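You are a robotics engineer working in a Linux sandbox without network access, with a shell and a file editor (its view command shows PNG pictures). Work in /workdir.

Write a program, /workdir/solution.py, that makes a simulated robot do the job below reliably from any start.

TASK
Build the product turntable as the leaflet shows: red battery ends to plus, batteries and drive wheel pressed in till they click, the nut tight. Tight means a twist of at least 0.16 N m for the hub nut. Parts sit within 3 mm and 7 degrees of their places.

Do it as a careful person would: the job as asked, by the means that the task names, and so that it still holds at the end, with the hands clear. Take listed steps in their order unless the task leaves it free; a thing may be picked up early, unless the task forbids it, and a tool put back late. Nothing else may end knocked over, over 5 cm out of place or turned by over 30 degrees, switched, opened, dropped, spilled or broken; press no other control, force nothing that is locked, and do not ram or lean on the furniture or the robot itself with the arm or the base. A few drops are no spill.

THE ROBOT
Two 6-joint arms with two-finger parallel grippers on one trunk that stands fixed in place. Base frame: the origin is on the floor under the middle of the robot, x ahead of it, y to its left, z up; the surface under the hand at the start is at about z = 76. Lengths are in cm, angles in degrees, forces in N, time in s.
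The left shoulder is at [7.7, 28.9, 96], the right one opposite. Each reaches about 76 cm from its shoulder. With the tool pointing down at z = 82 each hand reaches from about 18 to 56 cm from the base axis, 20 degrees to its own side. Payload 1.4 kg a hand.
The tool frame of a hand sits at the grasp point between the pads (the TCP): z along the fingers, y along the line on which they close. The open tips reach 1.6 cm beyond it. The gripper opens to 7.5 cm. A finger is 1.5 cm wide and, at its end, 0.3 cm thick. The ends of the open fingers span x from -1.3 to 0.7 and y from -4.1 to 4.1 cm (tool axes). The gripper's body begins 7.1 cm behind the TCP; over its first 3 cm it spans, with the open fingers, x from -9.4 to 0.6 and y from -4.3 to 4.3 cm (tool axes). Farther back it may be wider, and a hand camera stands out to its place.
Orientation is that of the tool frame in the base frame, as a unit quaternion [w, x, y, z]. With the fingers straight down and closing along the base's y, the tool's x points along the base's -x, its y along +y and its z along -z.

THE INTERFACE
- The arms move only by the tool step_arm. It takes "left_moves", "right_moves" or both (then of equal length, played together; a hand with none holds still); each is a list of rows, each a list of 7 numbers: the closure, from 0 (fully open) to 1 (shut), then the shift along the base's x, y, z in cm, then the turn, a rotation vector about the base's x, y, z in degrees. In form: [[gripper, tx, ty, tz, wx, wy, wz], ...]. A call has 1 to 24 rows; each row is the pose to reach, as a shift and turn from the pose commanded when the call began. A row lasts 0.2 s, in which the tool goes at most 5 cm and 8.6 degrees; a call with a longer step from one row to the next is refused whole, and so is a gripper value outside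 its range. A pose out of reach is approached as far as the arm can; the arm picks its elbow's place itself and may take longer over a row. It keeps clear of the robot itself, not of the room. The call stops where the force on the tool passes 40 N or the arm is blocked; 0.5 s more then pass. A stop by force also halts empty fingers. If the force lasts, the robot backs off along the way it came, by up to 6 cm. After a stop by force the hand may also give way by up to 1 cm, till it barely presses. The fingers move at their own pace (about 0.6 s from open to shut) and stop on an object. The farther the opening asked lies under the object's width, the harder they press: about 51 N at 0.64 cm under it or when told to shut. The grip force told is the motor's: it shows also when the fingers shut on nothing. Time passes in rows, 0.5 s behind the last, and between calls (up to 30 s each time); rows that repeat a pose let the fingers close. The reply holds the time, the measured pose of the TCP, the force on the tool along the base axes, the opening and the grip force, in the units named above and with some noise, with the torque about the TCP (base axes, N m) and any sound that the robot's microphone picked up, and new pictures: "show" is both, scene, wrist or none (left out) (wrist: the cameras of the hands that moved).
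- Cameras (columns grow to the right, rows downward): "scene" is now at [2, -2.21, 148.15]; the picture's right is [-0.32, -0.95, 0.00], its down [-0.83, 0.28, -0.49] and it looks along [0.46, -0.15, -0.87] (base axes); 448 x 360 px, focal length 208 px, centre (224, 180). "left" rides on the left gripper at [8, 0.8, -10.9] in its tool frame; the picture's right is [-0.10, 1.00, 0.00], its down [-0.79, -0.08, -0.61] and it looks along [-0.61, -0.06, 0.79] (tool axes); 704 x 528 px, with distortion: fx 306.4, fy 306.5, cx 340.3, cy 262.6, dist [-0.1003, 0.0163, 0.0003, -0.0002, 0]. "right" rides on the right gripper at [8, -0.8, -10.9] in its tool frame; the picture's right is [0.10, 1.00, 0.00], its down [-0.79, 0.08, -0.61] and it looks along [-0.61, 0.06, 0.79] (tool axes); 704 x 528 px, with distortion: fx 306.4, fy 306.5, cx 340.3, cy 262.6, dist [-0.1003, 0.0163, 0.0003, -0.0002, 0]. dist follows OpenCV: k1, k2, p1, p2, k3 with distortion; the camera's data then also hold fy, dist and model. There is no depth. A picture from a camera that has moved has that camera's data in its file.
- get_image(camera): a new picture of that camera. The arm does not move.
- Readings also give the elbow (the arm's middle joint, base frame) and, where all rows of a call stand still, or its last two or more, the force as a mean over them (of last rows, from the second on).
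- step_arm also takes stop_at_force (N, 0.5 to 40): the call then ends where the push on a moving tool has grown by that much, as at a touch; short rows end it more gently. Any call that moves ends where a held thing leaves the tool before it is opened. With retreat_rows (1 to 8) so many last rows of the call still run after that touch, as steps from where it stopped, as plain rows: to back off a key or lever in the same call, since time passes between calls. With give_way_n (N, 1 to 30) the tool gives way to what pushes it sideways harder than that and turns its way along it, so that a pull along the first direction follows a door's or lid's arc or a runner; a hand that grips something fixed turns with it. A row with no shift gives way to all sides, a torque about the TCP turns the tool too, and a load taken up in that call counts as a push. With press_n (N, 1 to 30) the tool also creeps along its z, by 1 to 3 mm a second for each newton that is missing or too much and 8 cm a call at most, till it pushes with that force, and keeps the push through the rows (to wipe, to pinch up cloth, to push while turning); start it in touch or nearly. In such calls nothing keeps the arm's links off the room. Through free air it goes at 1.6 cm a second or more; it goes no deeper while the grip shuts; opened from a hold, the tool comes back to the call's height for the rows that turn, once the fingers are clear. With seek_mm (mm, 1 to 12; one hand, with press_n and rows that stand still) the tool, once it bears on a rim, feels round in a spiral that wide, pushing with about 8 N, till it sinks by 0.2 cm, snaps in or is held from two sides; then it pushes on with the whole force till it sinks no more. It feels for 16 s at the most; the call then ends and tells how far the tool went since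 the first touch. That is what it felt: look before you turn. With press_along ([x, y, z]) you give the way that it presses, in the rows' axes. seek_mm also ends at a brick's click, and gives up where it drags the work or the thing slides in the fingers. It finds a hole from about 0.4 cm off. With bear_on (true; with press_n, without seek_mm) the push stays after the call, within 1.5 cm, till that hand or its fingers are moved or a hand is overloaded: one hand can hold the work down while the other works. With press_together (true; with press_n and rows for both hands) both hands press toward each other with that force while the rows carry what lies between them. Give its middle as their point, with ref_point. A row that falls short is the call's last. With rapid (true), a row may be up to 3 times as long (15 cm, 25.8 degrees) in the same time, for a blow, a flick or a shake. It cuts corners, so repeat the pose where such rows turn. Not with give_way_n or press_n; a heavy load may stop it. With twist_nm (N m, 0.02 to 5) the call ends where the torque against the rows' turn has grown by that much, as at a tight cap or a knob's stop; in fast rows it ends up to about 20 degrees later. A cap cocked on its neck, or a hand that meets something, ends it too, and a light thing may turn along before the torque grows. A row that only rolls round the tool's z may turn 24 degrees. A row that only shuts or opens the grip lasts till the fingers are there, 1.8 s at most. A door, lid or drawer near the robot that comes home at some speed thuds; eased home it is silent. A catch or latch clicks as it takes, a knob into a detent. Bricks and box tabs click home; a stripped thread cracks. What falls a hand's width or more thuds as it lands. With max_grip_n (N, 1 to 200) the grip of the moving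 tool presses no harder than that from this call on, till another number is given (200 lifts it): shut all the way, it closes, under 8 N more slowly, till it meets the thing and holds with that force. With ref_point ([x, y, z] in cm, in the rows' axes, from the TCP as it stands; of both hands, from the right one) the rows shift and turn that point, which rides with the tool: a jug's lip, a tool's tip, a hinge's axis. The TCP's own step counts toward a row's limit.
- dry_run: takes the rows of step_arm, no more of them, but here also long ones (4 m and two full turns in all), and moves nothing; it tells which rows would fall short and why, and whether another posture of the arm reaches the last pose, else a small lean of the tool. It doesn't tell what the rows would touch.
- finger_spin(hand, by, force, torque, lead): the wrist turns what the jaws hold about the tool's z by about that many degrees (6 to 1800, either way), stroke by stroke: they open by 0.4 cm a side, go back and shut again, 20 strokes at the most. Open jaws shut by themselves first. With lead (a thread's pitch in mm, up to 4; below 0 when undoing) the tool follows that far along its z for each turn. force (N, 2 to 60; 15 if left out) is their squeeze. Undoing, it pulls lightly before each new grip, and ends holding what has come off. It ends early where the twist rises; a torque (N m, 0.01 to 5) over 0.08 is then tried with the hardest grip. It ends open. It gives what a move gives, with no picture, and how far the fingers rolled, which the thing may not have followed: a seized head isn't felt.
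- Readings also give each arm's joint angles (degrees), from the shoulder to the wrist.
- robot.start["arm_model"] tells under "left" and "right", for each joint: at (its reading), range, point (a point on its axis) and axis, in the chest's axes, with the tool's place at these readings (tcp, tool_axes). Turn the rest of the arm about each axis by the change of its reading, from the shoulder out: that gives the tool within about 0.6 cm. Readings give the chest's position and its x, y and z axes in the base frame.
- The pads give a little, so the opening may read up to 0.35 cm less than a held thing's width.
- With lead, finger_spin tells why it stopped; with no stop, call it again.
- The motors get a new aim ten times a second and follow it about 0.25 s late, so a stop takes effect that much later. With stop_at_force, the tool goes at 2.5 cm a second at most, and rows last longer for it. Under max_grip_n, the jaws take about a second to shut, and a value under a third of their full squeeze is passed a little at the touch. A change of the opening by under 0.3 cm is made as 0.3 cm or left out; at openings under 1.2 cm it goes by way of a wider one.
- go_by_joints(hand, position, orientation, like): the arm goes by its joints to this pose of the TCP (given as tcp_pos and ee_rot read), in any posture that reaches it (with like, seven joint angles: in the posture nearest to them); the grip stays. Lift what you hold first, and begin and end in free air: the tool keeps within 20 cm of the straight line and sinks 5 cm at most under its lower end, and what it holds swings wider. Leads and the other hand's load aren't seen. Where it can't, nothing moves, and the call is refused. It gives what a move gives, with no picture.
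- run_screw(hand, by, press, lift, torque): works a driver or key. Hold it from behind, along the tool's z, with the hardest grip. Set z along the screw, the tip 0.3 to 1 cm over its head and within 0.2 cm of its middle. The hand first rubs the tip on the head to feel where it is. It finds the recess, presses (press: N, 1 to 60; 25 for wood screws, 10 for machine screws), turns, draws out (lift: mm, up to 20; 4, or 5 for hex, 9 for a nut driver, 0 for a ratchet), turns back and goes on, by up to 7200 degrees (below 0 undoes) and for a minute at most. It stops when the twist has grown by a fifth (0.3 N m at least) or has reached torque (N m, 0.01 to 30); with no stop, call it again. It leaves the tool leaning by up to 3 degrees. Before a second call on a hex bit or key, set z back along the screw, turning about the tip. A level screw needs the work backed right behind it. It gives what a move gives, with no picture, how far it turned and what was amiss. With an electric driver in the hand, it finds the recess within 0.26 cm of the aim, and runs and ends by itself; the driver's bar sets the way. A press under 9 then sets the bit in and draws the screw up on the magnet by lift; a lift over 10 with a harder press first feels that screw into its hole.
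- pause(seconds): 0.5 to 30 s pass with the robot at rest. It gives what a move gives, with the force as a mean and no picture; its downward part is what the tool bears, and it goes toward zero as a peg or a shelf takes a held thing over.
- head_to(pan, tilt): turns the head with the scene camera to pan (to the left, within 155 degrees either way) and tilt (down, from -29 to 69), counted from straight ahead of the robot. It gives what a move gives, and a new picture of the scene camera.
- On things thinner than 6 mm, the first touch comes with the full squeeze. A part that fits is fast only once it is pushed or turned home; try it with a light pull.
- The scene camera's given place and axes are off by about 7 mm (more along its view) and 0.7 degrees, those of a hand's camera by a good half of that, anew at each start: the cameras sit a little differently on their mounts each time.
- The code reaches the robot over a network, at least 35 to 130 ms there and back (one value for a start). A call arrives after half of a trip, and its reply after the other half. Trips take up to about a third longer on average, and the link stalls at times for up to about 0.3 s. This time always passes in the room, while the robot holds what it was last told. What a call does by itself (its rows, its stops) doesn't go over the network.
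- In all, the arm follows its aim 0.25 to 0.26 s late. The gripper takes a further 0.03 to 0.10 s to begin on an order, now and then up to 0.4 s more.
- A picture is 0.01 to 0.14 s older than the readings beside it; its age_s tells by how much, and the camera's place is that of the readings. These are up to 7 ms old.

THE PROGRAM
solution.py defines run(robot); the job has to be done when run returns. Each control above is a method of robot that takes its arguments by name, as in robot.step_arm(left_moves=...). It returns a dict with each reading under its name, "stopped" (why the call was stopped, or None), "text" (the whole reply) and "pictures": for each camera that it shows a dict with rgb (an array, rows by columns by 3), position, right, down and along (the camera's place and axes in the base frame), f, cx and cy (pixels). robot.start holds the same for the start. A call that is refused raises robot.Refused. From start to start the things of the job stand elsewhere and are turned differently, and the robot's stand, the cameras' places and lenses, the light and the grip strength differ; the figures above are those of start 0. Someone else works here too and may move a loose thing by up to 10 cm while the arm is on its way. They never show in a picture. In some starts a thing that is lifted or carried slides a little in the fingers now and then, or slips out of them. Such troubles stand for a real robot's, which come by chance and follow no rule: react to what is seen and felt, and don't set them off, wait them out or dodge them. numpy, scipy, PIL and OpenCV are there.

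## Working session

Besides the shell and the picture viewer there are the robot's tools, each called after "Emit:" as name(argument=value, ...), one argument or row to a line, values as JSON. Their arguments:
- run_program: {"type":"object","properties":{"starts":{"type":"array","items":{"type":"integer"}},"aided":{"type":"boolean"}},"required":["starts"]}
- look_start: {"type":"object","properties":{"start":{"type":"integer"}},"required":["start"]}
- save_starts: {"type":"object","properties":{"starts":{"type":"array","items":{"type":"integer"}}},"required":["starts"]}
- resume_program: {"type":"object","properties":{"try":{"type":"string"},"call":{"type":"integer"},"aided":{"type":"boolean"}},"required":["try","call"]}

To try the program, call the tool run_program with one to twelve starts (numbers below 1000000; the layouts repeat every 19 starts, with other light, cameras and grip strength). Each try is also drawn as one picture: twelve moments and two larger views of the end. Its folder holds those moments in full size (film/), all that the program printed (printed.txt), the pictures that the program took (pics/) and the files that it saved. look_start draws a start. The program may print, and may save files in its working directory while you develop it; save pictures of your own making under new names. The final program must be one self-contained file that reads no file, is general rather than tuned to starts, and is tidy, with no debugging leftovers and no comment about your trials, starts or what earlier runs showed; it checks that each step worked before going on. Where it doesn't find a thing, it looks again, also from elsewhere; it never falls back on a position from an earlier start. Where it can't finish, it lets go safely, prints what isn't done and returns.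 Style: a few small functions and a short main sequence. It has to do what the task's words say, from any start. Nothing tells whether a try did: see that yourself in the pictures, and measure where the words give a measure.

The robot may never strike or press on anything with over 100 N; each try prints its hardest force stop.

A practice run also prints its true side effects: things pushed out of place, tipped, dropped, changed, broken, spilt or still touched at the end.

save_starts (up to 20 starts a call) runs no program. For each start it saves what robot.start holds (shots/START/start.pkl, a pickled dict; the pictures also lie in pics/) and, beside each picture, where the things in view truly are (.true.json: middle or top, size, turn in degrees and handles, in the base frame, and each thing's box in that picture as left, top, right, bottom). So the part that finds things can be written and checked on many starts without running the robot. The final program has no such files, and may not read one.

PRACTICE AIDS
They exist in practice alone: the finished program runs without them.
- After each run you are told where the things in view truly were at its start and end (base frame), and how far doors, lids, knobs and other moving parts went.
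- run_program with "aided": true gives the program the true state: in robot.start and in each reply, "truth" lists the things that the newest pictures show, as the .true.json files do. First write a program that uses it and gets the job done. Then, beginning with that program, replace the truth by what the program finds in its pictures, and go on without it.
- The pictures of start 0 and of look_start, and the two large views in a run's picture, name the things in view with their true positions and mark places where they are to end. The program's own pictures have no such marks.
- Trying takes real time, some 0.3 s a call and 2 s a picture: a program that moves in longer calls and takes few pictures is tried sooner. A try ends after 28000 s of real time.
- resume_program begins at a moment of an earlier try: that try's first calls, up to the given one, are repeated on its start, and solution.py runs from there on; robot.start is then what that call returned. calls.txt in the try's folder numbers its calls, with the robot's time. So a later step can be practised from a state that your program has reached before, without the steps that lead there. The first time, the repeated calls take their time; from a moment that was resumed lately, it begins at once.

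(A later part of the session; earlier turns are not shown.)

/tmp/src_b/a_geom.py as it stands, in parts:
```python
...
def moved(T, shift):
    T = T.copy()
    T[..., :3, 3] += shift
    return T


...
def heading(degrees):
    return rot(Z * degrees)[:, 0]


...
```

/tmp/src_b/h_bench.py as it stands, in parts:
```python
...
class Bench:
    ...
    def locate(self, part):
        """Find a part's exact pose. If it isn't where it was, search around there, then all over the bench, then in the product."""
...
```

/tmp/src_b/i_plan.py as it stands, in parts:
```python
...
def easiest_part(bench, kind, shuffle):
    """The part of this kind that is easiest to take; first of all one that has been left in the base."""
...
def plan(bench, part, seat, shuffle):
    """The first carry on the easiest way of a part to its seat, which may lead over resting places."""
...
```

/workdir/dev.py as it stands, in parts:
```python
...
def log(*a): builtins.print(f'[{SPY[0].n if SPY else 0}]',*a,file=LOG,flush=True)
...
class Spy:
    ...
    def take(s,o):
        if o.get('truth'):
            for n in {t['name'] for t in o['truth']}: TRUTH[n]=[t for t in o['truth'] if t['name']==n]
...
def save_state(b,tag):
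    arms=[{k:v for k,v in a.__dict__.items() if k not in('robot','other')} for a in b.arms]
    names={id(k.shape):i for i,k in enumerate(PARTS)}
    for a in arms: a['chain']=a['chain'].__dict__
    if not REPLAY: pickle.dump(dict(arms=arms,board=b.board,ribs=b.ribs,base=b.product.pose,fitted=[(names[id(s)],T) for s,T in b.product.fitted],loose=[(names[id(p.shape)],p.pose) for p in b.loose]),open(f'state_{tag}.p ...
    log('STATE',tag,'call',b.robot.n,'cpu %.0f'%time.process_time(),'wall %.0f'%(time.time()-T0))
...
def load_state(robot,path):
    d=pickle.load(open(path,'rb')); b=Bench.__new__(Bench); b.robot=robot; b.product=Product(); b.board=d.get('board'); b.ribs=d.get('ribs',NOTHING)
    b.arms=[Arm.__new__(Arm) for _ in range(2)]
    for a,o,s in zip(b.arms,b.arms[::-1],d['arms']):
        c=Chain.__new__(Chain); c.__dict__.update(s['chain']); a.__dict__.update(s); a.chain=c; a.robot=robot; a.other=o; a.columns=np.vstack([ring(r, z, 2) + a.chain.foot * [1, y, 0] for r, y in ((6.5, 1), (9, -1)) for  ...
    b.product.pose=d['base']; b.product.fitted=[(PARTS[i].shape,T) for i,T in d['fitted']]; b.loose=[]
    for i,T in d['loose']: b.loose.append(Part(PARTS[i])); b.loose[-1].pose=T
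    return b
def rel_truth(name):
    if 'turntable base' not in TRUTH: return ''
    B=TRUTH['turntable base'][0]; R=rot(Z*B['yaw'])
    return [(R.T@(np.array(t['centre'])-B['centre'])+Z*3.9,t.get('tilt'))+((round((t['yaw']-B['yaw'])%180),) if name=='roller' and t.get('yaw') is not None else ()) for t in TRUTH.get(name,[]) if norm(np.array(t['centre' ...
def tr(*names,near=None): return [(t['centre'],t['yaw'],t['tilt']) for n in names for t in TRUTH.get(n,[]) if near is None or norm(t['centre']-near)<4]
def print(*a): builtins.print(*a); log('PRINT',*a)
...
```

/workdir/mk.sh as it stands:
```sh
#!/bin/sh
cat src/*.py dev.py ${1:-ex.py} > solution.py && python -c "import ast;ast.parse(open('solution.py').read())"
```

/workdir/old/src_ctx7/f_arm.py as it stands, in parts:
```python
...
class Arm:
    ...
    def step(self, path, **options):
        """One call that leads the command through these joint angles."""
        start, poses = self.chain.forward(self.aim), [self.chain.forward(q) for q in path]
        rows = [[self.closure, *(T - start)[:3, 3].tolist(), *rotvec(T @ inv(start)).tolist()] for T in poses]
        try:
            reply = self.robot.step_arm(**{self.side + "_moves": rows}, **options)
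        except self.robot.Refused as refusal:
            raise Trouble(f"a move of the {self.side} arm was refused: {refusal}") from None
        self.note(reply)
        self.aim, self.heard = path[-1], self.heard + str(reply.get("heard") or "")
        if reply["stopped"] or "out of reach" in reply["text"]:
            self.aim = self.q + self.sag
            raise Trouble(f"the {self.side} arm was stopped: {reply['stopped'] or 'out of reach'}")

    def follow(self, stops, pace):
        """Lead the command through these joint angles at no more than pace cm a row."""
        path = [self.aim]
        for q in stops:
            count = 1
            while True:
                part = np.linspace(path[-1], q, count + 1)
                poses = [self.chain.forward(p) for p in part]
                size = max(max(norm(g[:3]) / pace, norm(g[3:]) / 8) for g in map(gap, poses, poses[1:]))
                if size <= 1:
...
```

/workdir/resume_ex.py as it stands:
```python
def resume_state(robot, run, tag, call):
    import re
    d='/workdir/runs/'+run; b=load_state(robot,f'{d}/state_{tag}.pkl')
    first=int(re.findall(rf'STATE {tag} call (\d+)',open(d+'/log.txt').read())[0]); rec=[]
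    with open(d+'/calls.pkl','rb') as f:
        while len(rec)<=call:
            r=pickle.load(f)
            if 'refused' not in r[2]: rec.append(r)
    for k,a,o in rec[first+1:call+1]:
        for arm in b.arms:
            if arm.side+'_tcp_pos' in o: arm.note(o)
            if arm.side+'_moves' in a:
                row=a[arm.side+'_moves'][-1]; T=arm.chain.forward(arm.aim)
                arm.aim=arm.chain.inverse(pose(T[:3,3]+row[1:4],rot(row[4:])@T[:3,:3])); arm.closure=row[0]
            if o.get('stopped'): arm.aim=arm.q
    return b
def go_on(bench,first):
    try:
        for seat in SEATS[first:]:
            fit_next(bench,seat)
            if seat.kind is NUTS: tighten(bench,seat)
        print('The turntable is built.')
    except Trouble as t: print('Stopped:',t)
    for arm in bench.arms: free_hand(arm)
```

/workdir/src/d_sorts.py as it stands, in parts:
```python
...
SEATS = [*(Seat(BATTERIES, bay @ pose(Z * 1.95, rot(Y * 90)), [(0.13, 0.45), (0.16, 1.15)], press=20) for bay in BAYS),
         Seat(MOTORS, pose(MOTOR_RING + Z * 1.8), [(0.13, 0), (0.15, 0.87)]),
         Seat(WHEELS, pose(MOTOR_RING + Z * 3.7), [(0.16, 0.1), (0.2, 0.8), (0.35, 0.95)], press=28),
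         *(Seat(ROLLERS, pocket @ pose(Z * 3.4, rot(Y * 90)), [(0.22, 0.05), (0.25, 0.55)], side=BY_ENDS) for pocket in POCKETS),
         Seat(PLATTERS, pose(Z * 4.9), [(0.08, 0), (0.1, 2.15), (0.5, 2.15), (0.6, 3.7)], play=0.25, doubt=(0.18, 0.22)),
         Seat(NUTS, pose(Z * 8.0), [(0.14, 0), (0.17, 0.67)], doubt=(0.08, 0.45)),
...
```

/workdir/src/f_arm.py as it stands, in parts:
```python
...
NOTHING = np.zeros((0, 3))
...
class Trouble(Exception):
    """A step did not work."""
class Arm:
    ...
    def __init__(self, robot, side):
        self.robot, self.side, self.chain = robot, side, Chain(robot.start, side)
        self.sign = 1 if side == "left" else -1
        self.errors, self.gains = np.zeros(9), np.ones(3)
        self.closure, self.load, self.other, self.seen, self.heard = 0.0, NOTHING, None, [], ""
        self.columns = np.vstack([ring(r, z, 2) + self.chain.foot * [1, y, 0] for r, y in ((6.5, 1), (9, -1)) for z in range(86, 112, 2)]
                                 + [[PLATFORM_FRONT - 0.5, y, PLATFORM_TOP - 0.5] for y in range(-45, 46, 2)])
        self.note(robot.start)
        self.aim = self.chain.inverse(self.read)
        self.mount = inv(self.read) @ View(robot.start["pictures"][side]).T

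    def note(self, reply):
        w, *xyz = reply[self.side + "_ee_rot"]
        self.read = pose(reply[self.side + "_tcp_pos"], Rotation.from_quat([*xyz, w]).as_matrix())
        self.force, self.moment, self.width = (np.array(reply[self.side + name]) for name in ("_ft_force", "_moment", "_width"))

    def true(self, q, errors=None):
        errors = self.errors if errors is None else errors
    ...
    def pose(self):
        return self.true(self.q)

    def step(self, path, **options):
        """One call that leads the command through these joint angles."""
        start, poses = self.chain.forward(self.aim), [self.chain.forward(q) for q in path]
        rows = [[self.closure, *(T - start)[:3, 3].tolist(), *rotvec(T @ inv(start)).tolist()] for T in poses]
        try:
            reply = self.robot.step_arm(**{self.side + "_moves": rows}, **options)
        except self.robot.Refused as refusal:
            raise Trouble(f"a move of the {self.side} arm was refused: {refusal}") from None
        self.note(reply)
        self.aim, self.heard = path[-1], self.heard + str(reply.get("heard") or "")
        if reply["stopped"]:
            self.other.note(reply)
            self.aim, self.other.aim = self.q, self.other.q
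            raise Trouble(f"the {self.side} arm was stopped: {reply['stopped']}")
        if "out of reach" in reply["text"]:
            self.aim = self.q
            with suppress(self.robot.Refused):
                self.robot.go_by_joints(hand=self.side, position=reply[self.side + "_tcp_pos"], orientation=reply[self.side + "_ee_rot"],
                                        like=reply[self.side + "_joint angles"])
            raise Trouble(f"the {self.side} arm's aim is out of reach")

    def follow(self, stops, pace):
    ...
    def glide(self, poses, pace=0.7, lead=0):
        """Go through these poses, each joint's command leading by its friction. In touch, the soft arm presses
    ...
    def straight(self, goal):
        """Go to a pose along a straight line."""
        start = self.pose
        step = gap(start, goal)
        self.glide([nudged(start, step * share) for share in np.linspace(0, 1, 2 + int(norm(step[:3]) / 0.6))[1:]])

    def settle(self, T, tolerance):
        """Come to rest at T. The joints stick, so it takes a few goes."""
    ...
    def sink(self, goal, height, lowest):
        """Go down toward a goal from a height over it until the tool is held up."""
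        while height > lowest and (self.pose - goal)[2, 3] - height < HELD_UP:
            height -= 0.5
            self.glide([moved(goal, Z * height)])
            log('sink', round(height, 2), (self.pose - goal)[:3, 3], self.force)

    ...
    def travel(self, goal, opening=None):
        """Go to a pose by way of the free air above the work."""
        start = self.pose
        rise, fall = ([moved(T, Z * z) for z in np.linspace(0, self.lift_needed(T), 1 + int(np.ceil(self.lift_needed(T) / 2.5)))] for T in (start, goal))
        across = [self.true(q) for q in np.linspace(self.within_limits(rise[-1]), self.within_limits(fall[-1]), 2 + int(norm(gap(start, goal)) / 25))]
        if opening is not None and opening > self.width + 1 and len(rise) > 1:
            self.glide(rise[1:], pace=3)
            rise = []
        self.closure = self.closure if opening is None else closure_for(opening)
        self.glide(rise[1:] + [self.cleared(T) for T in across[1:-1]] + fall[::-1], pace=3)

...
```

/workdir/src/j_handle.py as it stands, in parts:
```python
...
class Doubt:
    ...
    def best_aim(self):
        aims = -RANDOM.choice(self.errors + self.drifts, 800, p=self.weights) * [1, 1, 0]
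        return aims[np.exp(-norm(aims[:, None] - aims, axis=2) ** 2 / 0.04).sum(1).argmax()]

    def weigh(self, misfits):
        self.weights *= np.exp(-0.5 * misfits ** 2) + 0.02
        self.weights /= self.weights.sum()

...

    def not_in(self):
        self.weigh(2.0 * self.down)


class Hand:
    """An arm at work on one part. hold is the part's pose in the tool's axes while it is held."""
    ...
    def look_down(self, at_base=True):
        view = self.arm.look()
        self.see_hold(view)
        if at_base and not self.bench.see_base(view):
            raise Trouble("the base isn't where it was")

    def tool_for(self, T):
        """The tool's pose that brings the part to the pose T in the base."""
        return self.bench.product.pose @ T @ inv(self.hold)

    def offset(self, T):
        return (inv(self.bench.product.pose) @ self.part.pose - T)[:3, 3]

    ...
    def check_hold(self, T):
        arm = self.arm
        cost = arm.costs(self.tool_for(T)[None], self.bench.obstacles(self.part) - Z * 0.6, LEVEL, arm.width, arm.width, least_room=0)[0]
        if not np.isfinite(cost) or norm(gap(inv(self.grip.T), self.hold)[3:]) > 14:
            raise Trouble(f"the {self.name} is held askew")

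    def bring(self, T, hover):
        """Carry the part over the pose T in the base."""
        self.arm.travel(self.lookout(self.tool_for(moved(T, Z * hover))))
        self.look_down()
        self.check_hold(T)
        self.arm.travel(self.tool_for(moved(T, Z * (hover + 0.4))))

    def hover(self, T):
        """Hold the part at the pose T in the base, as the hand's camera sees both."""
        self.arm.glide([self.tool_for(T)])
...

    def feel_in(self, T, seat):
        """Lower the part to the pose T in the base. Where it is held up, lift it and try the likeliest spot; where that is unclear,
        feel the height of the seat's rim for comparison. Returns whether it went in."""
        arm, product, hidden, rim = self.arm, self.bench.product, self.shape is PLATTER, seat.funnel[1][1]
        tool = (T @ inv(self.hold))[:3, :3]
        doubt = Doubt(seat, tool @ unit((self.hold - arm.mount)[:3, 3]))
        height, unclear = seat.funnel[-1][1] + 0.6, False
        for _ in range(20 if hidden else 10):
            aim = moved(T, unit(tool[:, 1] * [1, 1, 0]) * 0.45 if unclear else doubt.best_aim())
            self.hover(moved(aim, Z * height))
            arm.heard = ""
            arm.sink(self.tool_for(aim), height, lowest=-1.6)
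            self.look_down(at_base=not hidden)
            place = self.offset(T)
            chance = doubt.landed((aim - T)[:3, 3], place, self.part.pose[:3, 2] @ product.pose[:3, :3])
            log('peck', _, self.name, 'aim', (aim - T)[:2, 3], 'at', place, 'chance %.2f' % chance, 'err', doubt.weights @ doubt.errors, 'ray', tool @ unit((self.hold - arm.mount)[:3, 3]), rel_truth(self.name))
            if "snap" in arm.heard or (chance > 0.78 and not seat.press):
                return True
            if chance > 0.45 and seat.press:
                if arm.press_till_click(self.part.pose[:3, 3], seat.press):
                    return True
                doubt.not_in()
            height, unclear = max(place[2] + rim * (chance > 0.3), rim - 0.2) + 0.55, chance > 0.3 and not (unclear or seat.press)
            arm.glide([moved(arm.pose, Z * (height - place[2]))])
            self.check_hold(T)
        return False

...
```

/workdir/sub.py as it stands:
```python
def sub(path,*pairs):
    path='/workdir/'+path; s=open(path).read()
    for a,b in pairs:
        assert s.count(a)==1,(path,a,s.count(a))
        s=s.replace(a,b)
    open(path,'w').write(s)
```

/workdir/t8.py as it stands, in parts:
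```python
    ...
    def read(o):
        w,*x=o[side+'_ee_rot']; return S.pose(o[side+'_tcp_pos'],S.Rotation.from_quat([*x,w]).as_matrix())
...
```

```bash
cd /workdir; cp -r src old/src_039; python3 - <<'EOF'
from sub import sub
sub('src/f_arm.py',
('''        self.closure, self.load, self.other, self.seen, self.heard = 0.0, NOTHING, None, [], ""
''','''        self.closure, self.load, self.other, self.seen, self.heard, self.aim_known = 0.0, NOTHING, None, [], "", True
'''),
('''        self.force, self.moment, self.width = (np.array(reply[self.side + name]) for name in ("_ft_force", "_moment", "_width"))
''','''        self.force, self.moment, self.width = (np.array(reply[self.side + name]) for name in ("_ft_force", "_moment", "_width"))
        self.reply = reply
'''),
('''        if reply["stopped"]:
            self.other.note(reply)
            self.aim, self.other.aim = self.q, self.other.q
            raise Trouble(f"the {self.side} arm was stopped: {reply['stopped']}")
        if "out of reach" in reply["text"]:
            self.aim = self.q
            with suppress(self.robot.Refused):
                self.robot.go_by_joints(hand=self.side, position=reply[self.side + "_tcp_pos"], orientation=reply[self.side + "_ee_rot"],
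                                        like=reply[self.side + "_joint angles"])
            raise Trouble(f"the {self.side} arm's aim is out of reach")
''','''        if reply["stopped"] or "out of reach" in reply["text"]:
            for arm in (self, self.other):
                arm.note(reply)
                arm.aim, arm.aim_known = arm.q, False
            raise Trouble(f"the {self.side} arm didn't finish a move: {reply['stopped'] or 'out of reach'}")

    def renew_aim(self):
        """A move that is cut short leaves the command somewhere near the tool. Put it where the tool is."""
        aim, (position, orientation, like) = self.q, (self.reply[self.side + name] for name in ("_tcp_pos", "_ee_rot", "_joint angles"))
        with suppress(self.robot.Refused):
            self.note(self.robot.go_by_joints(hand=self.side, position=position, orientation=orientation, like=like))
            self.aim, self.aim_known = aim, True
'''),
('''        if opening is not None and opening > self.width + 1 and len(rise) > 1:
            self.glide(rise[1:], pace=3)
            rise = []
''','''        if len(rise) > 1 and (not self.aim_known or (opening or 0) > self.width + 1):
            self.glide(rise[1:], pace=3)
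            rise = []
        if not self.aim_known:
            self.renew_aim()
'''))
sub('dev.py',("c.__dict__.update(s['chain']); a.__dict__.update(s);","c.__dict__.update(s['chain']); a.aim_known=True; a.__dict__.update(s);"),
("if k not in('robot','other')}","if k not in('robot','other','reply')}"))
EOF
grep STATE runs/039_start117/log.txt | tail -5
cp resume_ex.py ex.py; cat >> ex.py <<'EOF'
def _run(robot):
    b=resume_state(robot,'039_start117',7,CALL); seat=SEATS[7]
    part=easiest_part(b,seat.kind,0); b.locate(part); h=Hand(b,part,plan(b,part,seat,0)); arm=h.arm
    T=inv(b.product.pose)@h.carry.end
    h.take(); h.bring(T,4.3); h.hover(moved(T,Z*4.3)); arm.sink(h.tool_for(T),4.3,lowest=-1.6); h.look_down(False)
    def place(): return (inv(b.product.pose)@arm.pose@h.hold-T)[:3,3]
    def tru(): return rel_truth('platter')[0][0]
    log('first',place(),tru())
    for trial in range(14):
        e=heading(trial*77)*0.15
        arm.glide([moved(arm.pose,Z*(2.85-place()[2]))]); arm.settle(h.tool_for(moved(T,e+Z*2.85)),0.11)
        if trial%2==0:
            P=[]
            for way in (X,-X,Y,-Y):
                arm.glide([h.tool_for(moved(T,e+way*0.7+Z*2.85))]); P.append(place()); log('  probe',way,P[-1],tru(),arm.force)
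            m=np.array([(P[0][0]+P[1][0])/2,(P[2][1]+P[3][1])/2,0])
            for k in range(3):
                arm.settle(h.tool_for(moved(T,m+Z*2.85)),0.11); arm.sink(h.tool_for(moved(T,m)),2.85,lowest=0.8)
                log('PROBE',trial,k,'mid',m,place(),tru())
                if place()[2]<1.7: break
                arm.glide([moved(arm.pose,Z*0.55)])
        else:
            arm.sink(h.tool_for(moved(T,e)),2.85,lowest=0.8); log('  landed',place(),tru())
            for k,way in enumerate((X,-X,Y,-Y,X,-X)):
                if place()[2]<1.9: break
                arm.glide([h.tool_for(moved(T,e+way*0.8+Z*1.6))],pace=0.25); log('RUB',trial,k,way,place(),tru(),arm.force)
        log('base',tr('turntable base'))
EOF
sed -i "s/CALL/$(grep 'STATE 7' runs/039_start117/log.txt | awk '{print $5}')/" ex.py; grep resume_state ex.py | tail -1; ./mk.sh
```

```text
[311] STATE 6 call 311 cpu 166 wall 1126
[342] STATE 7 call 342 cpu 170 wall 1173
[1040] STATE 8 call 1040 cpu 277 wall 2132
[1103] STATE nut call 1103 cpu 288 wall 2227
[1331] STATE 9 call 1331 cpu 294 wall 2591
    b=resume_state(robot,'039_start117',7,342); seat=SEATS[7]
```

Emit:
resume_program(
  try="039_start117",
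  call=342,
  aided=true,
)

```text
start 117: the program ran to its end; ended at 918 s after 287 calls; force stops 0; side effects: turn platter is still touched; picture: runs/040_start117/film.png
truly, at the start (base frame, cm): turntable base middle [41.8, -16.1, 80.7], turned -169.0 degrees; roller middle [59.0, -13.9, 77.8], turned -65.0 degrees; roller middle [50.7, 9.1, 77.7], turned 172.0 degrees; roller middle [42.3, -6.7, 77.8], turned -2.0 degrees; motor middle [29.7, -2.0, 77.2], turned 86.0 degrees; platter middle [43.1, -41.1, 78.2], turned -112.0 degrees; plinth middle [61.8, -27.4, 78.9], turned 143.0 degrees; battery middle [59.9, -6.0, 77.5], turned 150.0 degrees; battery middle [38.9, 13.1, 77.5], turned -168.0 degrees; drive wheel middle [46.0, 11.3, 77.3], turned -90.0 degrees; birch work board middle [47.5, -14.0, 76.4], turned -90.0 degrees; ribbed parts board middle [46.5, 3.2, 77.2], turned -90.0 degrees; demonstration ear block middle [61.5, 38.4, 78.1], turned -90.0 degrees
truly, at the end (base frame, cm): turntable base middle [41.8, -16.1, 80.7], turned -169.0 degrees; roller middle [38.0, -11.5, 80.2], turned -51.0 degrees; roller middle [47.7, -14.9, 80.2], turned -169.0 degrees; roller middle [40.0, -21.9, 80.2], turned -107.0 degrees; motor middle [36.0, -17.3, 79.2], turned -104.0 degrees; platter middle [41.9, -16.1, 83.8], turned -59.0 degrees; plinth middle [61.8, -27.4, 78.9], turned 143.0 degrees; battery middle [42.5, -13.2, 78.7], turned -169.0 degrees; battery middle [43.5, -18.5, 78.7], turned -169.0 degrees; drive wheel middle [36.0, -17.3, 80.5], turned 26.0 degrees; hub nut middle [58.2, 11.4, 77.5], turned 1.0 degrees; birch work board middle [47.5, -14.0, 76.4], turned -90.0 degrees; ribbed parts board middle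 [46.5, 3.2, 77.2], turned -90.0 degrees; turntable leaflet middle [80.4, -12.2, 89.3], turned -97.0 degrees; demonstration ear block middle [61.5, 38.4, 78.1], turned -90.0 degrees
truly, parts that move: right mouse button slides from 0 (shut) to 1 (open) mm: -0 at the start, -0 to -0 on the way, -0 at the end
```

```bash
cd /workdir; grep "first\|probe\|PROBE\|RUB\|landed\|Trace\|Error" runs/040_start117/log.txt | cut -c1-150
```

```text
[30] first [0.09 0.01 2.28] [ 0.18 -0.14  7.1 ]
[36]   probe [1. 0. 0.] [ 0.34 -0.08  2.53] [ 0.28 -0.16  7.3 ] [ 0.8 -1.  -2.2]
[37]   probe [-1. -0. -0.] [-0.2   0.06  2.33] [-0.14 -0.18  7.  ] [-4.6 -1.9 -2.4]
[38]   probe [0. 1. 0.] [0.05 0.47 2.38] [0.06 0.29 7.1 ] [ 5.6  3.9 -2.3]
[39]   probe [-0. -1. -0.] [ 0.18 -0.28  2.73] [ 0.16 -0.23  7.4 ] [-1.1 -2.8 -2.4]
[43] PROBE 0 0 mid [0.07 0.09 0.  ] [0.1  0.05 2.29] [ 0.18 -0.14  7.1 ]
[52] PROBE 0 1 mid [0.07 0.09 0.  ] [0.15 0.09 2.26] [ 0.2  -0.04  7.1 ]
[58] PROBE 0 2 mid [0.07 0.09 0.  ] [0.12 0.06 2.27] [ 0.18 -0.14  7.1 ]
[70]   landed [-0.01  0.16  0.23] [0. 0. 5.]
[75]   probe [1. 0. 0.] [0.28 0.03 2.44] [0.31 0.04 7.1 ] [ 5.8  2.8 -1.3]
[76]   probe [-1. -0. -0.] [-0.26  0.24  2.37] [-0.2   0.04  7.1 ] [-5.  -1.8 -2.5]
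[77]   probe [0. 1. 0.] [-0.07  0.5   2.38] [0.06 0.29 7.1 ] [ 6.5  5.3 -2. ]
[78]   probe [-0. -1. -0.] [ 0.1  -0.24  2.63] [ 0.06 -0.22  7.3 ] [ 0.6 -0.5 -2.1]
[85] PROBE 2 0 mid [0.01 0.13 0.  ] [0.05 0.1  2.28] [ 0.08 -0.12  7.  ]
[94] PROBE 2 1 mid [0.01 0.13 0.  ] [-0.03  0.22  0.22] [0. 0. 5.]
[103]   landed [-0.1   0.01  2.26] [-0.02 -0.1   7.  ]
[104] RUB 3 0 [1. 0. 0.] [-0.03 -0.15  2.31] [-0.02 -0.1   7.1 ] [3.8 1.8 2.7]
[105] RUB 3 1 [-1. -0. -0.] [-0.29  0.06  2.29] [-0.22 -0.06  7.  ] [-5.1 -1.2  3.2]
[106] RUB 3 2 [0. 1. 0.] [-0.33  0.28  2.33] [-0.2   0.04  7.1 ] [2.4 4.6 3.5]
[107] RUB 3 3 [-0. -1. -0.] [-0.23 -0.2   2.33] [-0.22 -0.06  7.1 ] [-3.  -4.2  3.1]
[108] RUB 3 4 [1. 0. 0.] [-0.24  0.04  2.32] [-0.22 -0.06  7.1 ] [3.3 1.9 2.9]
[109] RUB 3 5 [-1. -0. -0.] [-0.29  0.06  2.27] [-0.22 -0.06  7.  ] [-4.8 -2.4  3.1]
[114]   probe [1. 0. 0.] [ 0.28 -0.04  2.53] [ 0.29 -0.06  7.2 ] [ 5.6  1.1 -2.5]
[115]   probe [-1. -0. -0.] [-0.2   0.02  2.36] [-0.14 -0.18  7.  ] [-3.9 -2.1 -2.1]
[116]   probe [0. 1. 0.] [0.1  0.46 2.36] [0.16 0.28 7.1 ] [ 2.8  2.7 -1.5]
[117]   probe [-0. -1. -0.] [ 0.13 -0.26  2.8 ] [ 0.06 -0.22  7.5 ] [-3.5 -4.1 -2.9]
[123] PROBE 4 0 mid [0.04 0.1  0.  ] [0.1  0.17 2.29] [ 0.1  -0.02  7.  ]
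[130] PROBE 4 1 mid [0.04 0.1  0.  ] [0.18 0.1  2.27] [ 0.2  -0.04  7.1 ]
[136] PROBE 4 2 mid [0.04 0.1  0.  ] [0.07 0.09 2.26] [ 0.08 -0.12  7.  ]
[144]   landed [0.13 0.08 2.27] [ 0.18 -0.14  7.1 ]
[145] RUB 5 0 [1. 0. 0.] [ 0.17 -0.08  2.3 ] [ 0.18 -0.14  7.  ] [3.7 1.7 3.1]
[146] RUB 5 1 [-1. -0. -0.] [-0.05  0.17  1.08] [0.  0.  5.8] [-2.9 -0.8 -1.9]
[153]   probe [1. 0. 0.] [0.27 0.15 2.39] [0.23 0.16 7.1 ] [ 5.3  1.3 -1.8]
[154]   probe [-1. -0. -0.] [-0.28  0.3   2.34] [-0.2   0.04  7.  ] [-4.8 -1.7 -2.4]
[155]   probe [0. 1. 0.] [-0.02  0.52  2.36] [0.06 0.29 7.  ] [ 6.   3.4 -1.2]
[156]   probe [-0. -1. -0.] [ 0.08 -0.23  2.37] [ 0.06 -0.22  7.1 ] [-0.4 -1.  -1.9]
[166] PROBE 6 0 mid [-0.    0.14  0.  ] [-0.05  0.14  0.26] [0. 0. 5.]
[175]   landed [-0.17  0.01  2.28] [-0.12 -0.08  7.  ]
[176] RUB 7 0 [1. 0. 0.] [-0.11 -0.12  2.35] [-0.12 -0.08  7.1 ] [2.  0.7 3.3]
[177] RUB 7 1 [-1. -0. -0.] [-0.3  0.1  2.3] [-0.22 -0.06  7.  ] [-5.6 -0.6  4.2]
[178] RUB 7 2 [0. 1. 0.] [-0.32  0.34  2.33] [-0.29  0.06  7.1 ] [4.3 4.5 4. ]
[179] RUB 7 3 [-0. -1. -0.] [-0.26 -0.02  2.3 ] [-0.2   0.04  7.1 ] [-2.7 -3.6  2.6]
[180] RUB 7 4 [1. 0. 0.] [-0.22  0.21  2.33] [-0.2   0.04  7.1 ] [5.1 4.7 3. ]
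[181] RUB 7 5 [-1. -0. -0.] [-0.32  0.21  2.31] [-0.29  0.06  7.1 ] [-5.2 -1.8  2.4]
[188]   probe [1. 0. 0.] [ 0.28 -0.07  2.47] [ 0.29 -0.06  7.2 ] [ 4.6  0.9 -1.9]
[189]   probe [-1. -0. -0.] [-0.26  0.13  2.33] [-0.22 -0.06  7.  ] [-5.1 -3.  -2.4]
[190]   probe [0. 1. 0.] [-0.1   0.52  2.38] [-0.04  0.31  7.1 ] [ 5.   3.5 -1.3]
[191]   probe [-0. -1. -0.] [ 0.13 -0.26  2.55] [ 0.06 -0.22  7.3 ] [-3.9 -4.4 -1.1]
[197] PROBE 8 0 mid [0.01 0.13 0.  ] [-0.07  0.1   2.3 ] [-0.02 -0.1   7.  ]
[204] PROBE 8 1 mid [0.01 0.13 0.  ] [0.08 0.11 2.28] [ 0.08 -0.12  7.  ]
[210] PROBE 8 2 mid [0.01 0.13 0.  ] [0.03 0.1  2.29] [ 0.08 -0.12  7.  ]
[216]   landed [0.19 0.08 2.28] [ 0.2  -0.04  7.1 ]
[217] RUB 9 0 [1. 0. 0.] [ 0.24 -0.08  2.3 ] [ 0.29 -0.06  7.  ] [2.8 1.4 3.5]
[218] RUB 9 1 [-1. -0. -0.] [-0.02  0.17  1.03] [0.  0.  5.7] [-3.4 -1.4 -2.1]
[224]   probe [1. 0. 0.] [0.3  0.1  2.43] [0.22 0.06 7.1 ] [ 4.9  1.1 -1.7]
[225]   probe [-1. -0. -0.] [-0.25  0.16  2.35] [-0.22 -0.06  7.  ] [-4.7 -1.7 -1.8]
[226]   probe [0. 1. 0.] [0.   0.58 2.33] [-0.04  0.31  7.  ] [ 0.1  1.9 -1.4]
[227]   probe [-0. -1. -0.] [ 0.14 -0.23  2.62] [ 0.06 -0.22  7.3 ] [-3.5 -2.2 -2.2]
[233] PROBE 10 0 mid [0.02 0.18 0.  ] [0.11 0.14 2.26] [ 0.2  -0.04  7.1 ]
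[239] PROBE 10 1 mid [0.02 0.18 0.  ] [0.1  0.12 2.26] [ 0.1  -0.02  7.  ]
[246] PROBE 10 2 mid [0.02 0.18 0.  ] [0.13 0.11 2.27] [0.12 0.08 7.1 ]
[254]   landed [-0.12  0.14  0.23] [0.  0.  4.9]
[260]   probe [1. 0. 0.] [0.31 0.01 2.37] [ 0.29 -0.06  7.1 ] [ 3.6  1.2 -2.7]
[261]   probe [-1. -0. -0.] [-0.24  0.11  2.35] [-0.22 -0.06  7.  ] [-5.2 -2.1 -2.2]
[262]   probe [0. 1. 0.] [-0.16  0.52  2.38] [-0.04  0.31  7.  ] [ 5.3  4.6 -1.7]
[263]   probe [-0. -1. -0.] [ 0.08 -0.24  2.5 ] [ 0.06 -0.22  7.2 ] [-3.9 -3.4 -1.9]
[272] PROBE 12 0 mid [0.03 0.14 0.  ] [-0.06  0.14  0.19] [0. 0. 5.]
[281]   landed [ 0.04 -0.15  2.28] [ 0.06 -0.22  7.  ]
[282] RUB 13 0 [1. 0. 0.] [ 0.08 -0.21  2.3 ] [ 0.06 -0.22  7.1 ] [3.6 1.1 3.8]
[283] RUB 13 1 [-1. -0. -0.] [-0.21  0.02  2.29] [-0.14 -0.18  7.  ] [-7.3 -1.3  3.6]
[284] RUB 13 2 [0. 1. 0.] [-0.28  0.31  2.32] [-0.2   0.04  7.1 ] [1.7 3.2 3.8]
[285] RUB 13 3 [-0. -1. -0.] [-0.16 -0.11  2.29] [-0.2   0.04  7.1 ] [-2.5 -2.4  2.3]
[286] RUB 13 4 [1. 0. 0.] [-0.14  0.12  2.32] [-0.1   0.02  7.1 ] [3.9 1.9 2.5]
[287] RUB 13 5 [-1. -0. -0.] [-0.2   0.1   2.28] [-0.1   0.02  7.  ] [-5.1 -0.9  4.2]
```

```bash
cd /workdir; python3 - <<'EOF'
from sub import sub
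sub('src/j_handle.py',
('''    def not_in(self):
''','''    def centred_at(self, place):
        self.weigh(norm((place + self.errors)[:, :2], axis=1) / 0.07)

    def not_in(self):
'''),
('''    def feel_in(self, T, seat):
''','''    def feel_stud(self, T):
        """Lean the part's hole against the stud from four sides of the pose T. Returns how far from T the middle seems to be."""
        middle = np.zeros(3)
        for way in (X, -X, Y, -Y):
            self.arm.glide([self.tool_for(moved(T, way * 0.7))])
            self.part.pose = self.arm.pose @ self.hold
            middle += abs(way) * self.offset(T) / 2
        log('stud', middle)
        return middle

    def feel_in(self, T, seat):
'''),
('''        for _ in range(20 if hidden else 10):
''','''        for attempt in range(20 if hidden else 10):
'''),
("log('peck', _, self.name","log('peck', attempt, self.name"),
('''            self.check_hold(T)
        return False
''','''            self.check_hold(T)
            if hidden and attempt % 5 == 1 and height < seat.funnel[-1][1] - 0.6:
                doubt.centred_at(self.feel_stud(moved(T, Z * height)))
        return False
'''))
EOF
cp resume_ex.py ex.py; cat >> ex.py <<'EOF'
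def _run(robot):
    b=resume_state(robot,'039_start117',7,342); seat=SEATS[7]
    part=easiest_part(b,seat.kind,0); b.locate(part); h=Hand(b,part,plan(b,part,seat,0)); arm=h.arm
    T=inv(b.product.pose)@h.carry.end
    h.take()
    for trial in range(8):
        h.bring(T,4.3)
        if trial>1: b.product.pose=moved(b.product.pose,heading(trial*77)*0.2)
        log('RESULT',trial,h.feel_in(T,seat),rel_truth('platter'))
        arm.straight(moved(arm.pose,Z*5))
EOF
./mk.sh
```

```text
(no output)
```

Emit:
resume_program(
  try="039_start117",
  call=342,
  aided=true,
)

```text
start 117: the program ran to its end; ended at 1381 s after 794 calls; force stops 0; side effects: turn platter is still touched; picture: runs/041_start117/film.png
truly, at the start (base frame, cm): turntable base middle [41.8, -16.1, 80.7], turned -169.0 degrees; roller middle [59.0, -13.9, 77.8], turned -65.0 degrees; roller middle [50.7, 9.1, 77.7], turned 172.0 degrees; roller middle [42.3, -6.7, 77.8], turned -2.0 degrees; motor middle [29.7, -2.0, 77.2], turned 86.0 degrees; platter middle [43.1, -41.1, 78.2], turned -112.0 degrees; plinth middle [61.8, -27.4, 78.9], turned 143.0 degrees; battery middle [59.9, -6.0, 77.5], turned 150.0 degrees; battery middle [38.9, 13.1, 77.5], turned -168.0 degrees; drive wheel middle [46.0, 11.3, 77.3], turned -90.0 degrees; birch work board middle [47.5, -14.0, 76.4], turned -90.0 degrees; ribbed parts board middle [46.5, 3.2, 77.2], turned -90.0 degrees; demonstration ear block middle [61.5, 38.4, 78.1], turned -90.0 degrees
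truly, at the end (base frame, cm): turntable base middle [41.9, -16.1, 80.7], turned -169.0 degrees; roller middle [38.0, -11.6, 80.2], turned -51.0 degrees; roller middle [47.8, -14.9, 80.2], turned -169.0 degrees; platter middle [41.8, -16.2, 86.1], turned -51.0 degrees; plinth middle [61.8, -27.4, 78.9], turned 143.0 degrees; battery middle [42.5, -13.3, 78.7], turned -169.0 degrees; battery middle [43.6, -18.6, 78.7], turned -169.0 degrees; hub nut middle [58.2, 11.4, 77.5], turned 1.0 degrees; birch work board middle [47.5, -14.0, 76.4], turned -90.0 degrees; ribbed parts board middle [46.5, 3.2, 77.2], turned -90.0 degrees; turntable leaflet middle [80.4, -12.2, 89.3], turned -97.0 degrees; demonstration ear block middle [61.5, 38.4, 78.1], turned -90.0 degrees
truly, parts that move: right mouse button slides from 0 (shut) to 1 (open) mm: -0 at the start, -0 to -0 on the way, -0 at the end; mouse wheel turns from 0 (shut) to 360 (open) degrees: -0 at the start, -0 to -0 on the way, -0 at the end
```

```bash
cd /workdir; grep "peck\|stud\|RESULT\|Trace\|Error\|Trouble" runs/041_start117/log.txt | sed -e 's/array//g; s/platter //; s/ray \[[^]]*\]//' | cut -c1-150
```

```text
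[34] peck 0 aim [-0.01 -0.03] at [0.05 0.   2.3 ] chance 0.00 err [-0.02 -0.03 -0.11]  [(([ 0.08, -0.12,  7.  ]), 1)]
[43] peck 1 aim [-0.05  0.07] at [-0.01  0.01  2.3 ] chance 0.00 err [-0.02 -0.02 -0.13]  [(([ 0.08, -0.12,  7.1 ]), 0)]
[48] stud [-0.01  0.13  0.  ]
[56] peck 2 aim [-0.06  0.17] at [0.08 0.18 2.35] chance 0.00 err [ 0.03 -0.14 -0.16]  [(([0.12, 0.08, 7.1 ]), 1)]
[71] peck 3 aim [-0.1   0.17] at [-0.14  0.2   0.21] chance 1.00 err [ 0.09 -0.17 -0.17]  [(([0. , 0. , 4.9]), 0)]
[71] RESULT 0 True [(([0. , 0. , 4.9]), 0)]
[86] peck 0 aim [0.02 0.02] at [ 0.01 -0.01  2.31] chance 0.00 err [-0.   -0.02 -0.12]  [(([ 0.08, -0.12,  7.  ]), 0)]
[94] peck 1 aim [-0.04  0.06] at [0.02 0.05 2.33] chance 0.00 err [-0.01 -0.02 -0.15]  [(([ 0.16, -0.23,  7.1 ]), 0)]
[99] stud [-0.02  0.15  0.  ]
[111] peck 2 aim [-0.04  0.2 ] at [-0.1   0.24  0.21] chance 1.00 err [ 0.06 -0.2  -0.18]  [(([0. , 0. , 4.9]), 0)]
[111] RESULT 1 True [(([0. , 0. , 4.9]), 0)]
[124] peck 0 aim [ 0.02 -0.01] at [0.21 0.06 3.69] chance 0.00 err [ 0.14  0.04 -0.03]  [(([ 0.37, -0.17,  8.5 ]), 1)]
[137] peck 1 aim [-0.4  -0.03] at [-0.31 -0.07  3.72] chance 0.00 err [-0.06 -0.02 -0.03]  [(([-0.08, -0.39,  8.4 ]), 0)]
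[153] peck 2 aim [-0.09  0.71] at [-0.02  0.7   3.71] chance 0.00 err [-0.17  0.35 -0.01]  [(([0.17, 0.37, 8.4 ]), 0)]
[161] peck 3 aim [ 0.18 -0.72] at [ 0.24 -0.61  3.71] chance 0.00 err [-0.02  0.04 -0.01]  [(([ 0.44, -0.9 ,  8.4 ]), 1)]
[172] peck 4 aim [0.26 0.04] at [0.28 0.02 3.69] chance 0.00 err [ 0.24  0.12 -0.  ]  [(([ 0.45, -0.29,  8.5 ]), 0)]
[184] peck 5 aim [-0.64  0.39] at [-0.67  0.34  3.7 ] chance 0.00 err [-0.02  0.29 -0.  ]  [(([-0.51, -0.  ,  8.4 ]), 0)]
[200] peck 6 aim [0.78 0.2 ] at [0.75 0.19 3.66] chance 0.00 err [0.33 0.57 0.01]  [(([0.92, 0.02, 8.4 ]), 0)]
[211] peck 7 aim [-0.76 -1.24] at [-0.76 -1.23  3.7 ] chance 0.00 err [0.08 0.19 0.01]  [(([-0.58, -1.42,  8.4 ]), 0)]
[222] peck 8 aim [-0.41 -0.32] at [-0.23 -0.33  3.68] chance 0.00 err [-0.15  0.2   0.  ]  [(([ 0.  , -0.51,  8.4 ]), 1)]
[235] peck 9 aim [ 0.82 -0.56] at [ 0.83 -0.47  3.66] chance 0.00 err [ 0.29 -0.08 -0.03]  [(([ 1.08, -0.72,  8.4 ]), 0)]
[246] peck 10 aim [-1.1  -0.43] at [-1.08 -0.38  3.72] chance 0.00 err [ 0.07 -0.27 -0.02]  [(([-0.84, -0.65,  8.4 ]), 1)]
[263] peck 11 aim [-0.28  1.38] at [-0.12  1.29  3.73] chance 0.00 err [-0.05  0.38 -0.01]  [(([0.11, 1.1 , 8.4 ]), 1)]
[270] peck 12 aim [ 0.18 -0.82] at [ 0.27 -0.7   3.67] chance 0.00 err [ 0.21 -0.07  0.01]  [(([ 0.52, -1.02,  8.4 ]), 1)]
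[280] peck 13 aim [-0.06  0.71] at [0.01 0.62 3.71] chance 0.00 err [0.32 0.32 0.01]  [(([0.17, 0.37, 8.5 ]), 0)]
[291] peck 14 aim [-0.75 -1.19] at [-0.75 -1.11  3.7 ] chance 0.00 err [ 0.31 -0.11  0.03]  [(([-0.48, -1.43,  8.4 ]), 0)]
[306] peck 15 aim [-0.78  0.35] at [-0.83  0.36  3.71] chance 0.00 err [-0.24  0.24 -0.01]  [(([-0.61,  0.02,  8.4 ]), 0)]
[318] peck 16 aim [ 0.89 -0.53] at [ 1.04 -0.55  3.68] chance 0.00 err [ 0.04  0.27 -0.02]  [(([ 1.2 , -0.64,  8.4 ]), 0)]
[327] peck 17 aim [-0.38 -0.29] at [-0.41 -0.32  3.69] chance 0.00 err [-0.15  0.34 -0.02]  [(([-0.23, -0.67,  8.4 ]), 0)]
[340] peck 18 aim [ 0.22 -0.88] at [ 0.27 -0.81  3.68] chance 0.00 err [ 0.09  0.01 -0.02]  [(([ 0.5 , -1.12,  8.4 ]), 0)]
[352] peck 19 aim [0.7 0.2] at [0.75 0.14 3.68] chance 0.00 err [0.45 0.16 0.01]  [(([ 0.88, -0.17,  8.4 ]), 0)]
[353] RESULT 2 False [(([ 1.1 , -0.11,  8.6 ]), 1)]
[366] peck 0 aim [-0.01 -0.  ] at [0.   0.05 2.34] chance 0.00 err [ 0.   -0.05 -0.15]  [(([ 0.2 , -0.04,  7.1 ]), 0)]
[375] peck 1 aim [-0.02  0.05] at [-0.04  0.05  2.34] chance 0.00 err [ 0.01 -0.06 -0.17]  [(([ 0.2 , -0.04,  7.1 ]), 0)]
[380] stud [-0.16  0.08  0.  ]
[387] peck 2 aim [-0.18  0.08] at [0.02 0.01 2.34] chance 0.00 err [ 0.13 -0.08 -0.18]  [(([0.22, 0.06, 7.1 ]), 1)]
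[400] peck 3 aim [-0.23  0.11] at [-0.29  0.1   0.21] chance 1.00 err [ 0.2  -0.08 -0.19]  [(([0. , 0. , 4.9]), 0)]
[400] RESULT 3 True [(([0. , 0. , 4.9]), 0)]
[421] peck 0 aim [ 0.02 -0.01] at [ 0.18 -0.01  2.34] chance 0.00 err [-0.09 -0.02 -0.14]  [(([ 0.1 , -0.02,  7.1 ]), 1)]
[434] peck 1 aim [-0.03  0.05] at [-0.04  0.02  0.22] chance 1.00 err [ 0.03 -0.03 -0.17]  [(([0. , 0. , 4.9]), 0)]
[434] RESULT 4 True [(([0. , 0. , 4.9]), 0)]
[451] peck 0 aim [-0.   -0.05] at [-0.02 -0.16  3.75] chance 0.00 err [-0.01 -0.16 -0.07]  [(([-0.25, -0.26,  8.4 ]), 0)]
[465] peck 1 aim [-0.09  0.43] at [-0.02  0.42  2.31] chance 0.00 err [-0.   -0.4  -0.13]  [(([-0.16,  0.23,  7.  ]), 1)]
[470] stud [0.19 0.14 0.  ]
[485] peck 2 aim [0.1  0.28] at [0.09 0.21 0.18] chance 1.00 err [-0.09 -0.22 -0.15]  [(([-0.1 ,  0.02,  4.9 ]), 0)]
[485] RESULT 5 True [(([-0.1 ,  0.02,  4.9 ]), 0)]
[503] peck 0 aim [ 0.01 -0.  ] at [0.04 0.   2.28] chance 0.00 err [-0.01 -0.02 -0.1 ]  [(([ 0.06, -0.22,  7.  ]), 0)]
[512] peck 1 aim [-0.05  0.09] at [0.02 0.09 2.28] chance 0.00 err [-0.02 -0.03 -0.11]  [(([ 0.06, -0.22,  7.1 ]), 0)]
[517] stud [0.03 0.23 0.  ]
[526] peck 2 aim [0.01 0.23] at [0.05 0.19 2.29] chance 0.00 err [-0.02 -0.17 -0.13]  [(([ 0.08, -0.12,  7.1 ]), 0)]
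[534] peck 3 aim [-0.03  0.21] at [-0.03  0.24  2.28] chance 0.00 err [-0.04 -0.15 -0.13]  [(([-0.02, -0.1 ,  7.  ]), 0)]
[543] peck 4 aim [0.04 0.17] at [0.02 0.16 2.25] chance 0.00 err [-0.03 -0.14 -0.12]  [(([ 0.06, -0.22,  7.  ]), 0)]
[550] peck 5 aim [0.03 0.16] at [0.06 0.15 2.28] chance 0.00 err [-0.01 -0.14 -0.12]  [(([ 0.06, -0.22,  7.1 ]), 0)]
[560] peck 6 aim [-0.05  0.14] at [-0.    0.12  2.29] chance 0.00 err [-0.01 -0.14 -0.13]  [(([ 0.06, -0.22,  7.  ]), 0)]
[565] stud [0.01 0.26 0.  ]
[571] peck 7 aim [-0.02  0.26] at [0.11 0.27 2.3 ] chance 0.00 err [ 0.02 -0.23 -0.11]  [(([ 0.08, -0.12,  7.1 ]), 0)]
[578] peck 8 aim [-0.06  0.25] at [-0.09  0.19  2.29] chance 0.00 err [-0.01 -0.24 -0.11]  [(([-0.04, -0.2 ,  7.1 ]), 0)]
[587] peck 9 aim [-0.04  0.25] at [-0.03  0.24  2.29] chance 0.00 err [-0.01 -0.24 -0.11]  [(([-0.02, -0.1 ,  7.1 ]), 0)]
[595] peck 10 aim [-0.    0.27] at [0.11 0.23 2.31] chance 0.00 err [ 0.04 -0.22 -0.15]  [(([ 0.08, -0.12,  7.1 ]), 0)]
[604] peck 11 aim [-0.12  0.26] at [-0.08  0.23  2.27] chance 0.00 err [ 0.05 -0.25 -0.16]  [(([-0.04, -0.2 ,  7.  ]), 1)]
[609] stud [-0.    0.22  0.  ]
[620] peck 12 aim [-0.13  0.3 ] at [-0.17  0.2   2.28] chance 0.00 err [-0.01 -0.2  -0.11]  [(([-0.14, -0.18,  7.  ]), 0)]
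[628] peck 13 aim [-0.01  0.21] at [0.16 0.23 2.29] chance 0.00 err [ 0.   -0.19 -0.12]  [(([ 0.2 , -0.04,  7.1 ]), 1)]
[639] peck 14 aim [-0.05  0.2 ] at [-0.01  0.21  2.32] chance 0.00 err [ 0.02 -0.18 -0.15]  [(([-0.04, -0.2 ,  7.1 ]), 0)]
[648] peck 15 aim [-0.07  0.16] at [-0.03  0.15  2.28] chance 0.00 err [ 0.04 -0.2  -0.17]  [(([-0.04, -0.2 ,  7.  ]), 0)]
[659] peck 16 aim [-0.1   0.23] at [-0.19  0.17  2.28] chance 0.00 err [ 0.02 -0.17 -0.16]  [(([-0.14, -0.18,  7.  ]), 0)]
[664] stud [0.06 0.25 0.  ]
[674] peck 17 aim [0.03 0.19] at [0.02 0.22 2.26] chance 0.00 err [ 0.   -0.2  -0.14]  [(([ 0.08, -0.12,  7.  ]), 0)]
[684] peck 18 aim [0.04 0.23] at [-0.03  0.21  2.3 ] chance 0.00 err [ 0.02 -0.22 -0.14]  [(([-0.02, -0.1 ,  7.1 ]), 0)]
[692] peck 19 aim [-0.01  0.15] at [0.03 0.2  2.27] chance 0.00 err [ 0.01 -0.25 -0.13]  [(([ 0.08, -0.12,  7.1 ]), 0)]
[693] RESULT 6 False [(([ 0.18, -0.14,  7.2 ]), 1)]
[710] peck 0 aim [-0.03  0.02] at [-0.04  0.11  2.25] chance 0.00 err [ 0.02 -0.07 -0.08]  [(([ 0.2 , -0.04,  7.1 ]), 0)]
[719] peck 1 aim [ 0.   -0.03] at [-0.02 -0.06  2.28] chance 0.00 err [ 0.02 -0.05 -0.11]  [(([ 0.18, -0.14,  7.1 ]), 0)]
[724] stud [-0.14  0.16  0.  ]
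[730] peck 2 aim [-0.13  0.14] at [-0.24  0.08  2.28] chance 0.00 err [ 0.1  -0.14 -0.12]  [(([-0.02, -0.1 ,  7.  ]), 0)]
[739] peck 3 aim [-0.08  0.17] at [-0.06  0.12  2.28] chance 0.00 err [ 0.12 -0.13 -0.12]  [(([ 0.18, -0.14,  7.1 ]), 0)]
[748] peck 4 aim [-0.11  0.16] at [-0.09  0.13  2.26] chance 0.00 err [ 0.12 -0.1  -0.12]  [(([ 0.2 , -0.04,  7.1 ]), 0)]
[755] peck 5 aim [-0.13  0.15] at [-0.21  0.09  2.26] chance 0.00 err [ 0.09 -0.1  -0.12]  [(([ 0.08, -0.12,  7.  ]), 0)]
[765] peck 6 aim [-0.07  0.15] at [-0.08  0.08  2.25] chance 0.00 err [ 0.09 -0.08 -0.11]  [(([ 0.18, -0.14,  7.1 ]), 0)]
[770] stud [-0.14  0.16  0.  ]
[779] peck 7 aim [-0.09  0.23] at [-0.1   0.23  2.28] chance 0.00 err [ 0.11 -0.16 -0.11]  [(([ 0.2 , -0.04,  7.1 ]), 0)]
[793] peck 8 aim [-0.12  0.21] at [-0.25  0.21  0.13] chance 1.00 err [ 0.2  -0.17 -0.11]  [(([0. , 0. , 4.9]), 0)]
[793] RESULT 7 True [(([0. , 0. , 4.9]), 0)]
```

```bash
cd /workdir; python3 - <<'EOF'
import re,glob,numpy as np
rows={}
for f in glob.glob('runs/03[4-9]_*/log.txt')+glob.glob('runs/041_*/log.txt'):
    for l in open(f):
        m=re.search(r'peck (\d+) ([a-z ]+) aim',l)
        if not m: continue
        t=re.findall(r'array\(\[([^\]]*)\]\), (\d+)',l)
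        if len(t)!=1: continue
        p=np.array([float(x) for x in t[0][0].split(',')])
        rows.setdefault(m[2],[]).append((np.hypot(*p[:2]),p[2],int(t[0][1])))
for k,z0 in (('platter',4.9),('plinth',7.02),('hub nut',8.0)):
    r=np.array(rows[k]); print(k,len(r))
    for lo,hi in ((-1,.3),(.3,1.0),(1.0,1.9),(1.9,2.8),(2.8,5)):
        s=r[(r[:,1]-z0>lo)&(r[:,1]-z0<=hi)]
        if len(s): print('  dz',lo,hi,len(s),'median dz %.2f'%np.median(s[:,1]-z0),'off pct',np.percentile(s[:,0],[0,10,25,50,75,90,100]).round(2))
EOF
```

```text
platter 313
  dz -1 0.3 47 median dz 0.00 off pct [0.  0.  0.  0.  0.1 0.1 0.1]
  dz 1.9 2.8 240 median dz 2.10 off pct [0.1  0.14 0.2  0.22 0.23 0.3  0.36]
  dz 2.8 5 26 median dz 3.50 off pct [0.32 0.38 0.41 0.57 1.09 1.33 1.53]
plinth 292
  dz -1 0.3 38 median dz -0.02 off pct [0.   0.   0.1  0.1  0.14 0.23 0.28]
  dz 1.0 1.9 28 median dz 1.48 off pct [0.1  0.1  0.14 0.22 0.23 0.32 0.5 ]
  dz 2.8 5 226 median dz 3.18 off pct [0.   0.1  0.1  0.14 0.22 0.72 1.12]
hub nut 112
  dz -1 0.3 69 median dz 0.00 off pct [0.  0.  0.  0.  0.  0.  0.1]
  dz 0.3 1.0 43 median dz 0.70 off pct [0.1  0.14 0.2  0.28 0.41 0.62 0.9 ]
```

```bash
cd /workdir; python3 - <<'EOF'
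from sub import sub
sub('src/d_sorts.py',("[(0.08, 0), (0.1, 2.15), (0.5, 2.15), (0.6, 3.7)]","[(0.07, 0), (0.09, 2.15), (0.3, 2.15), (0.38, 3.55)]"))
sub('src/j_handle.py',
("axis=1) / 0.07)\n\n    def not_in","axis=1) / 0.09)\n\n    def not_in"),
('''Returns how far from T the middle seems to be."""
''','''Returns how far from T the middle seems to be.
        The arm bends under the harder push, so that it reads only a share of that."""
'''),
("middle += abs(way) * self.offset(T) / 2","middle += abs(way) * self.offset(T) / 2 / 0.72"),
('''                doubt.centred_at(self.feel_stud(moved(T, Z * height)))
''','''                guess = doubt.best_aim()
                doubt.centred_at(guess + self.feel_stud(moved(T, guess + Z * height)))
'''))
s=open('ex.py').read()
s=s.replace("for trial in range(8):","for trial in (2,6,7,5,8,9):").replace("if trial>1: ","")
open('ex.py','w').write(s)
EOF
./mk.sh
```

```text
(no output)
```

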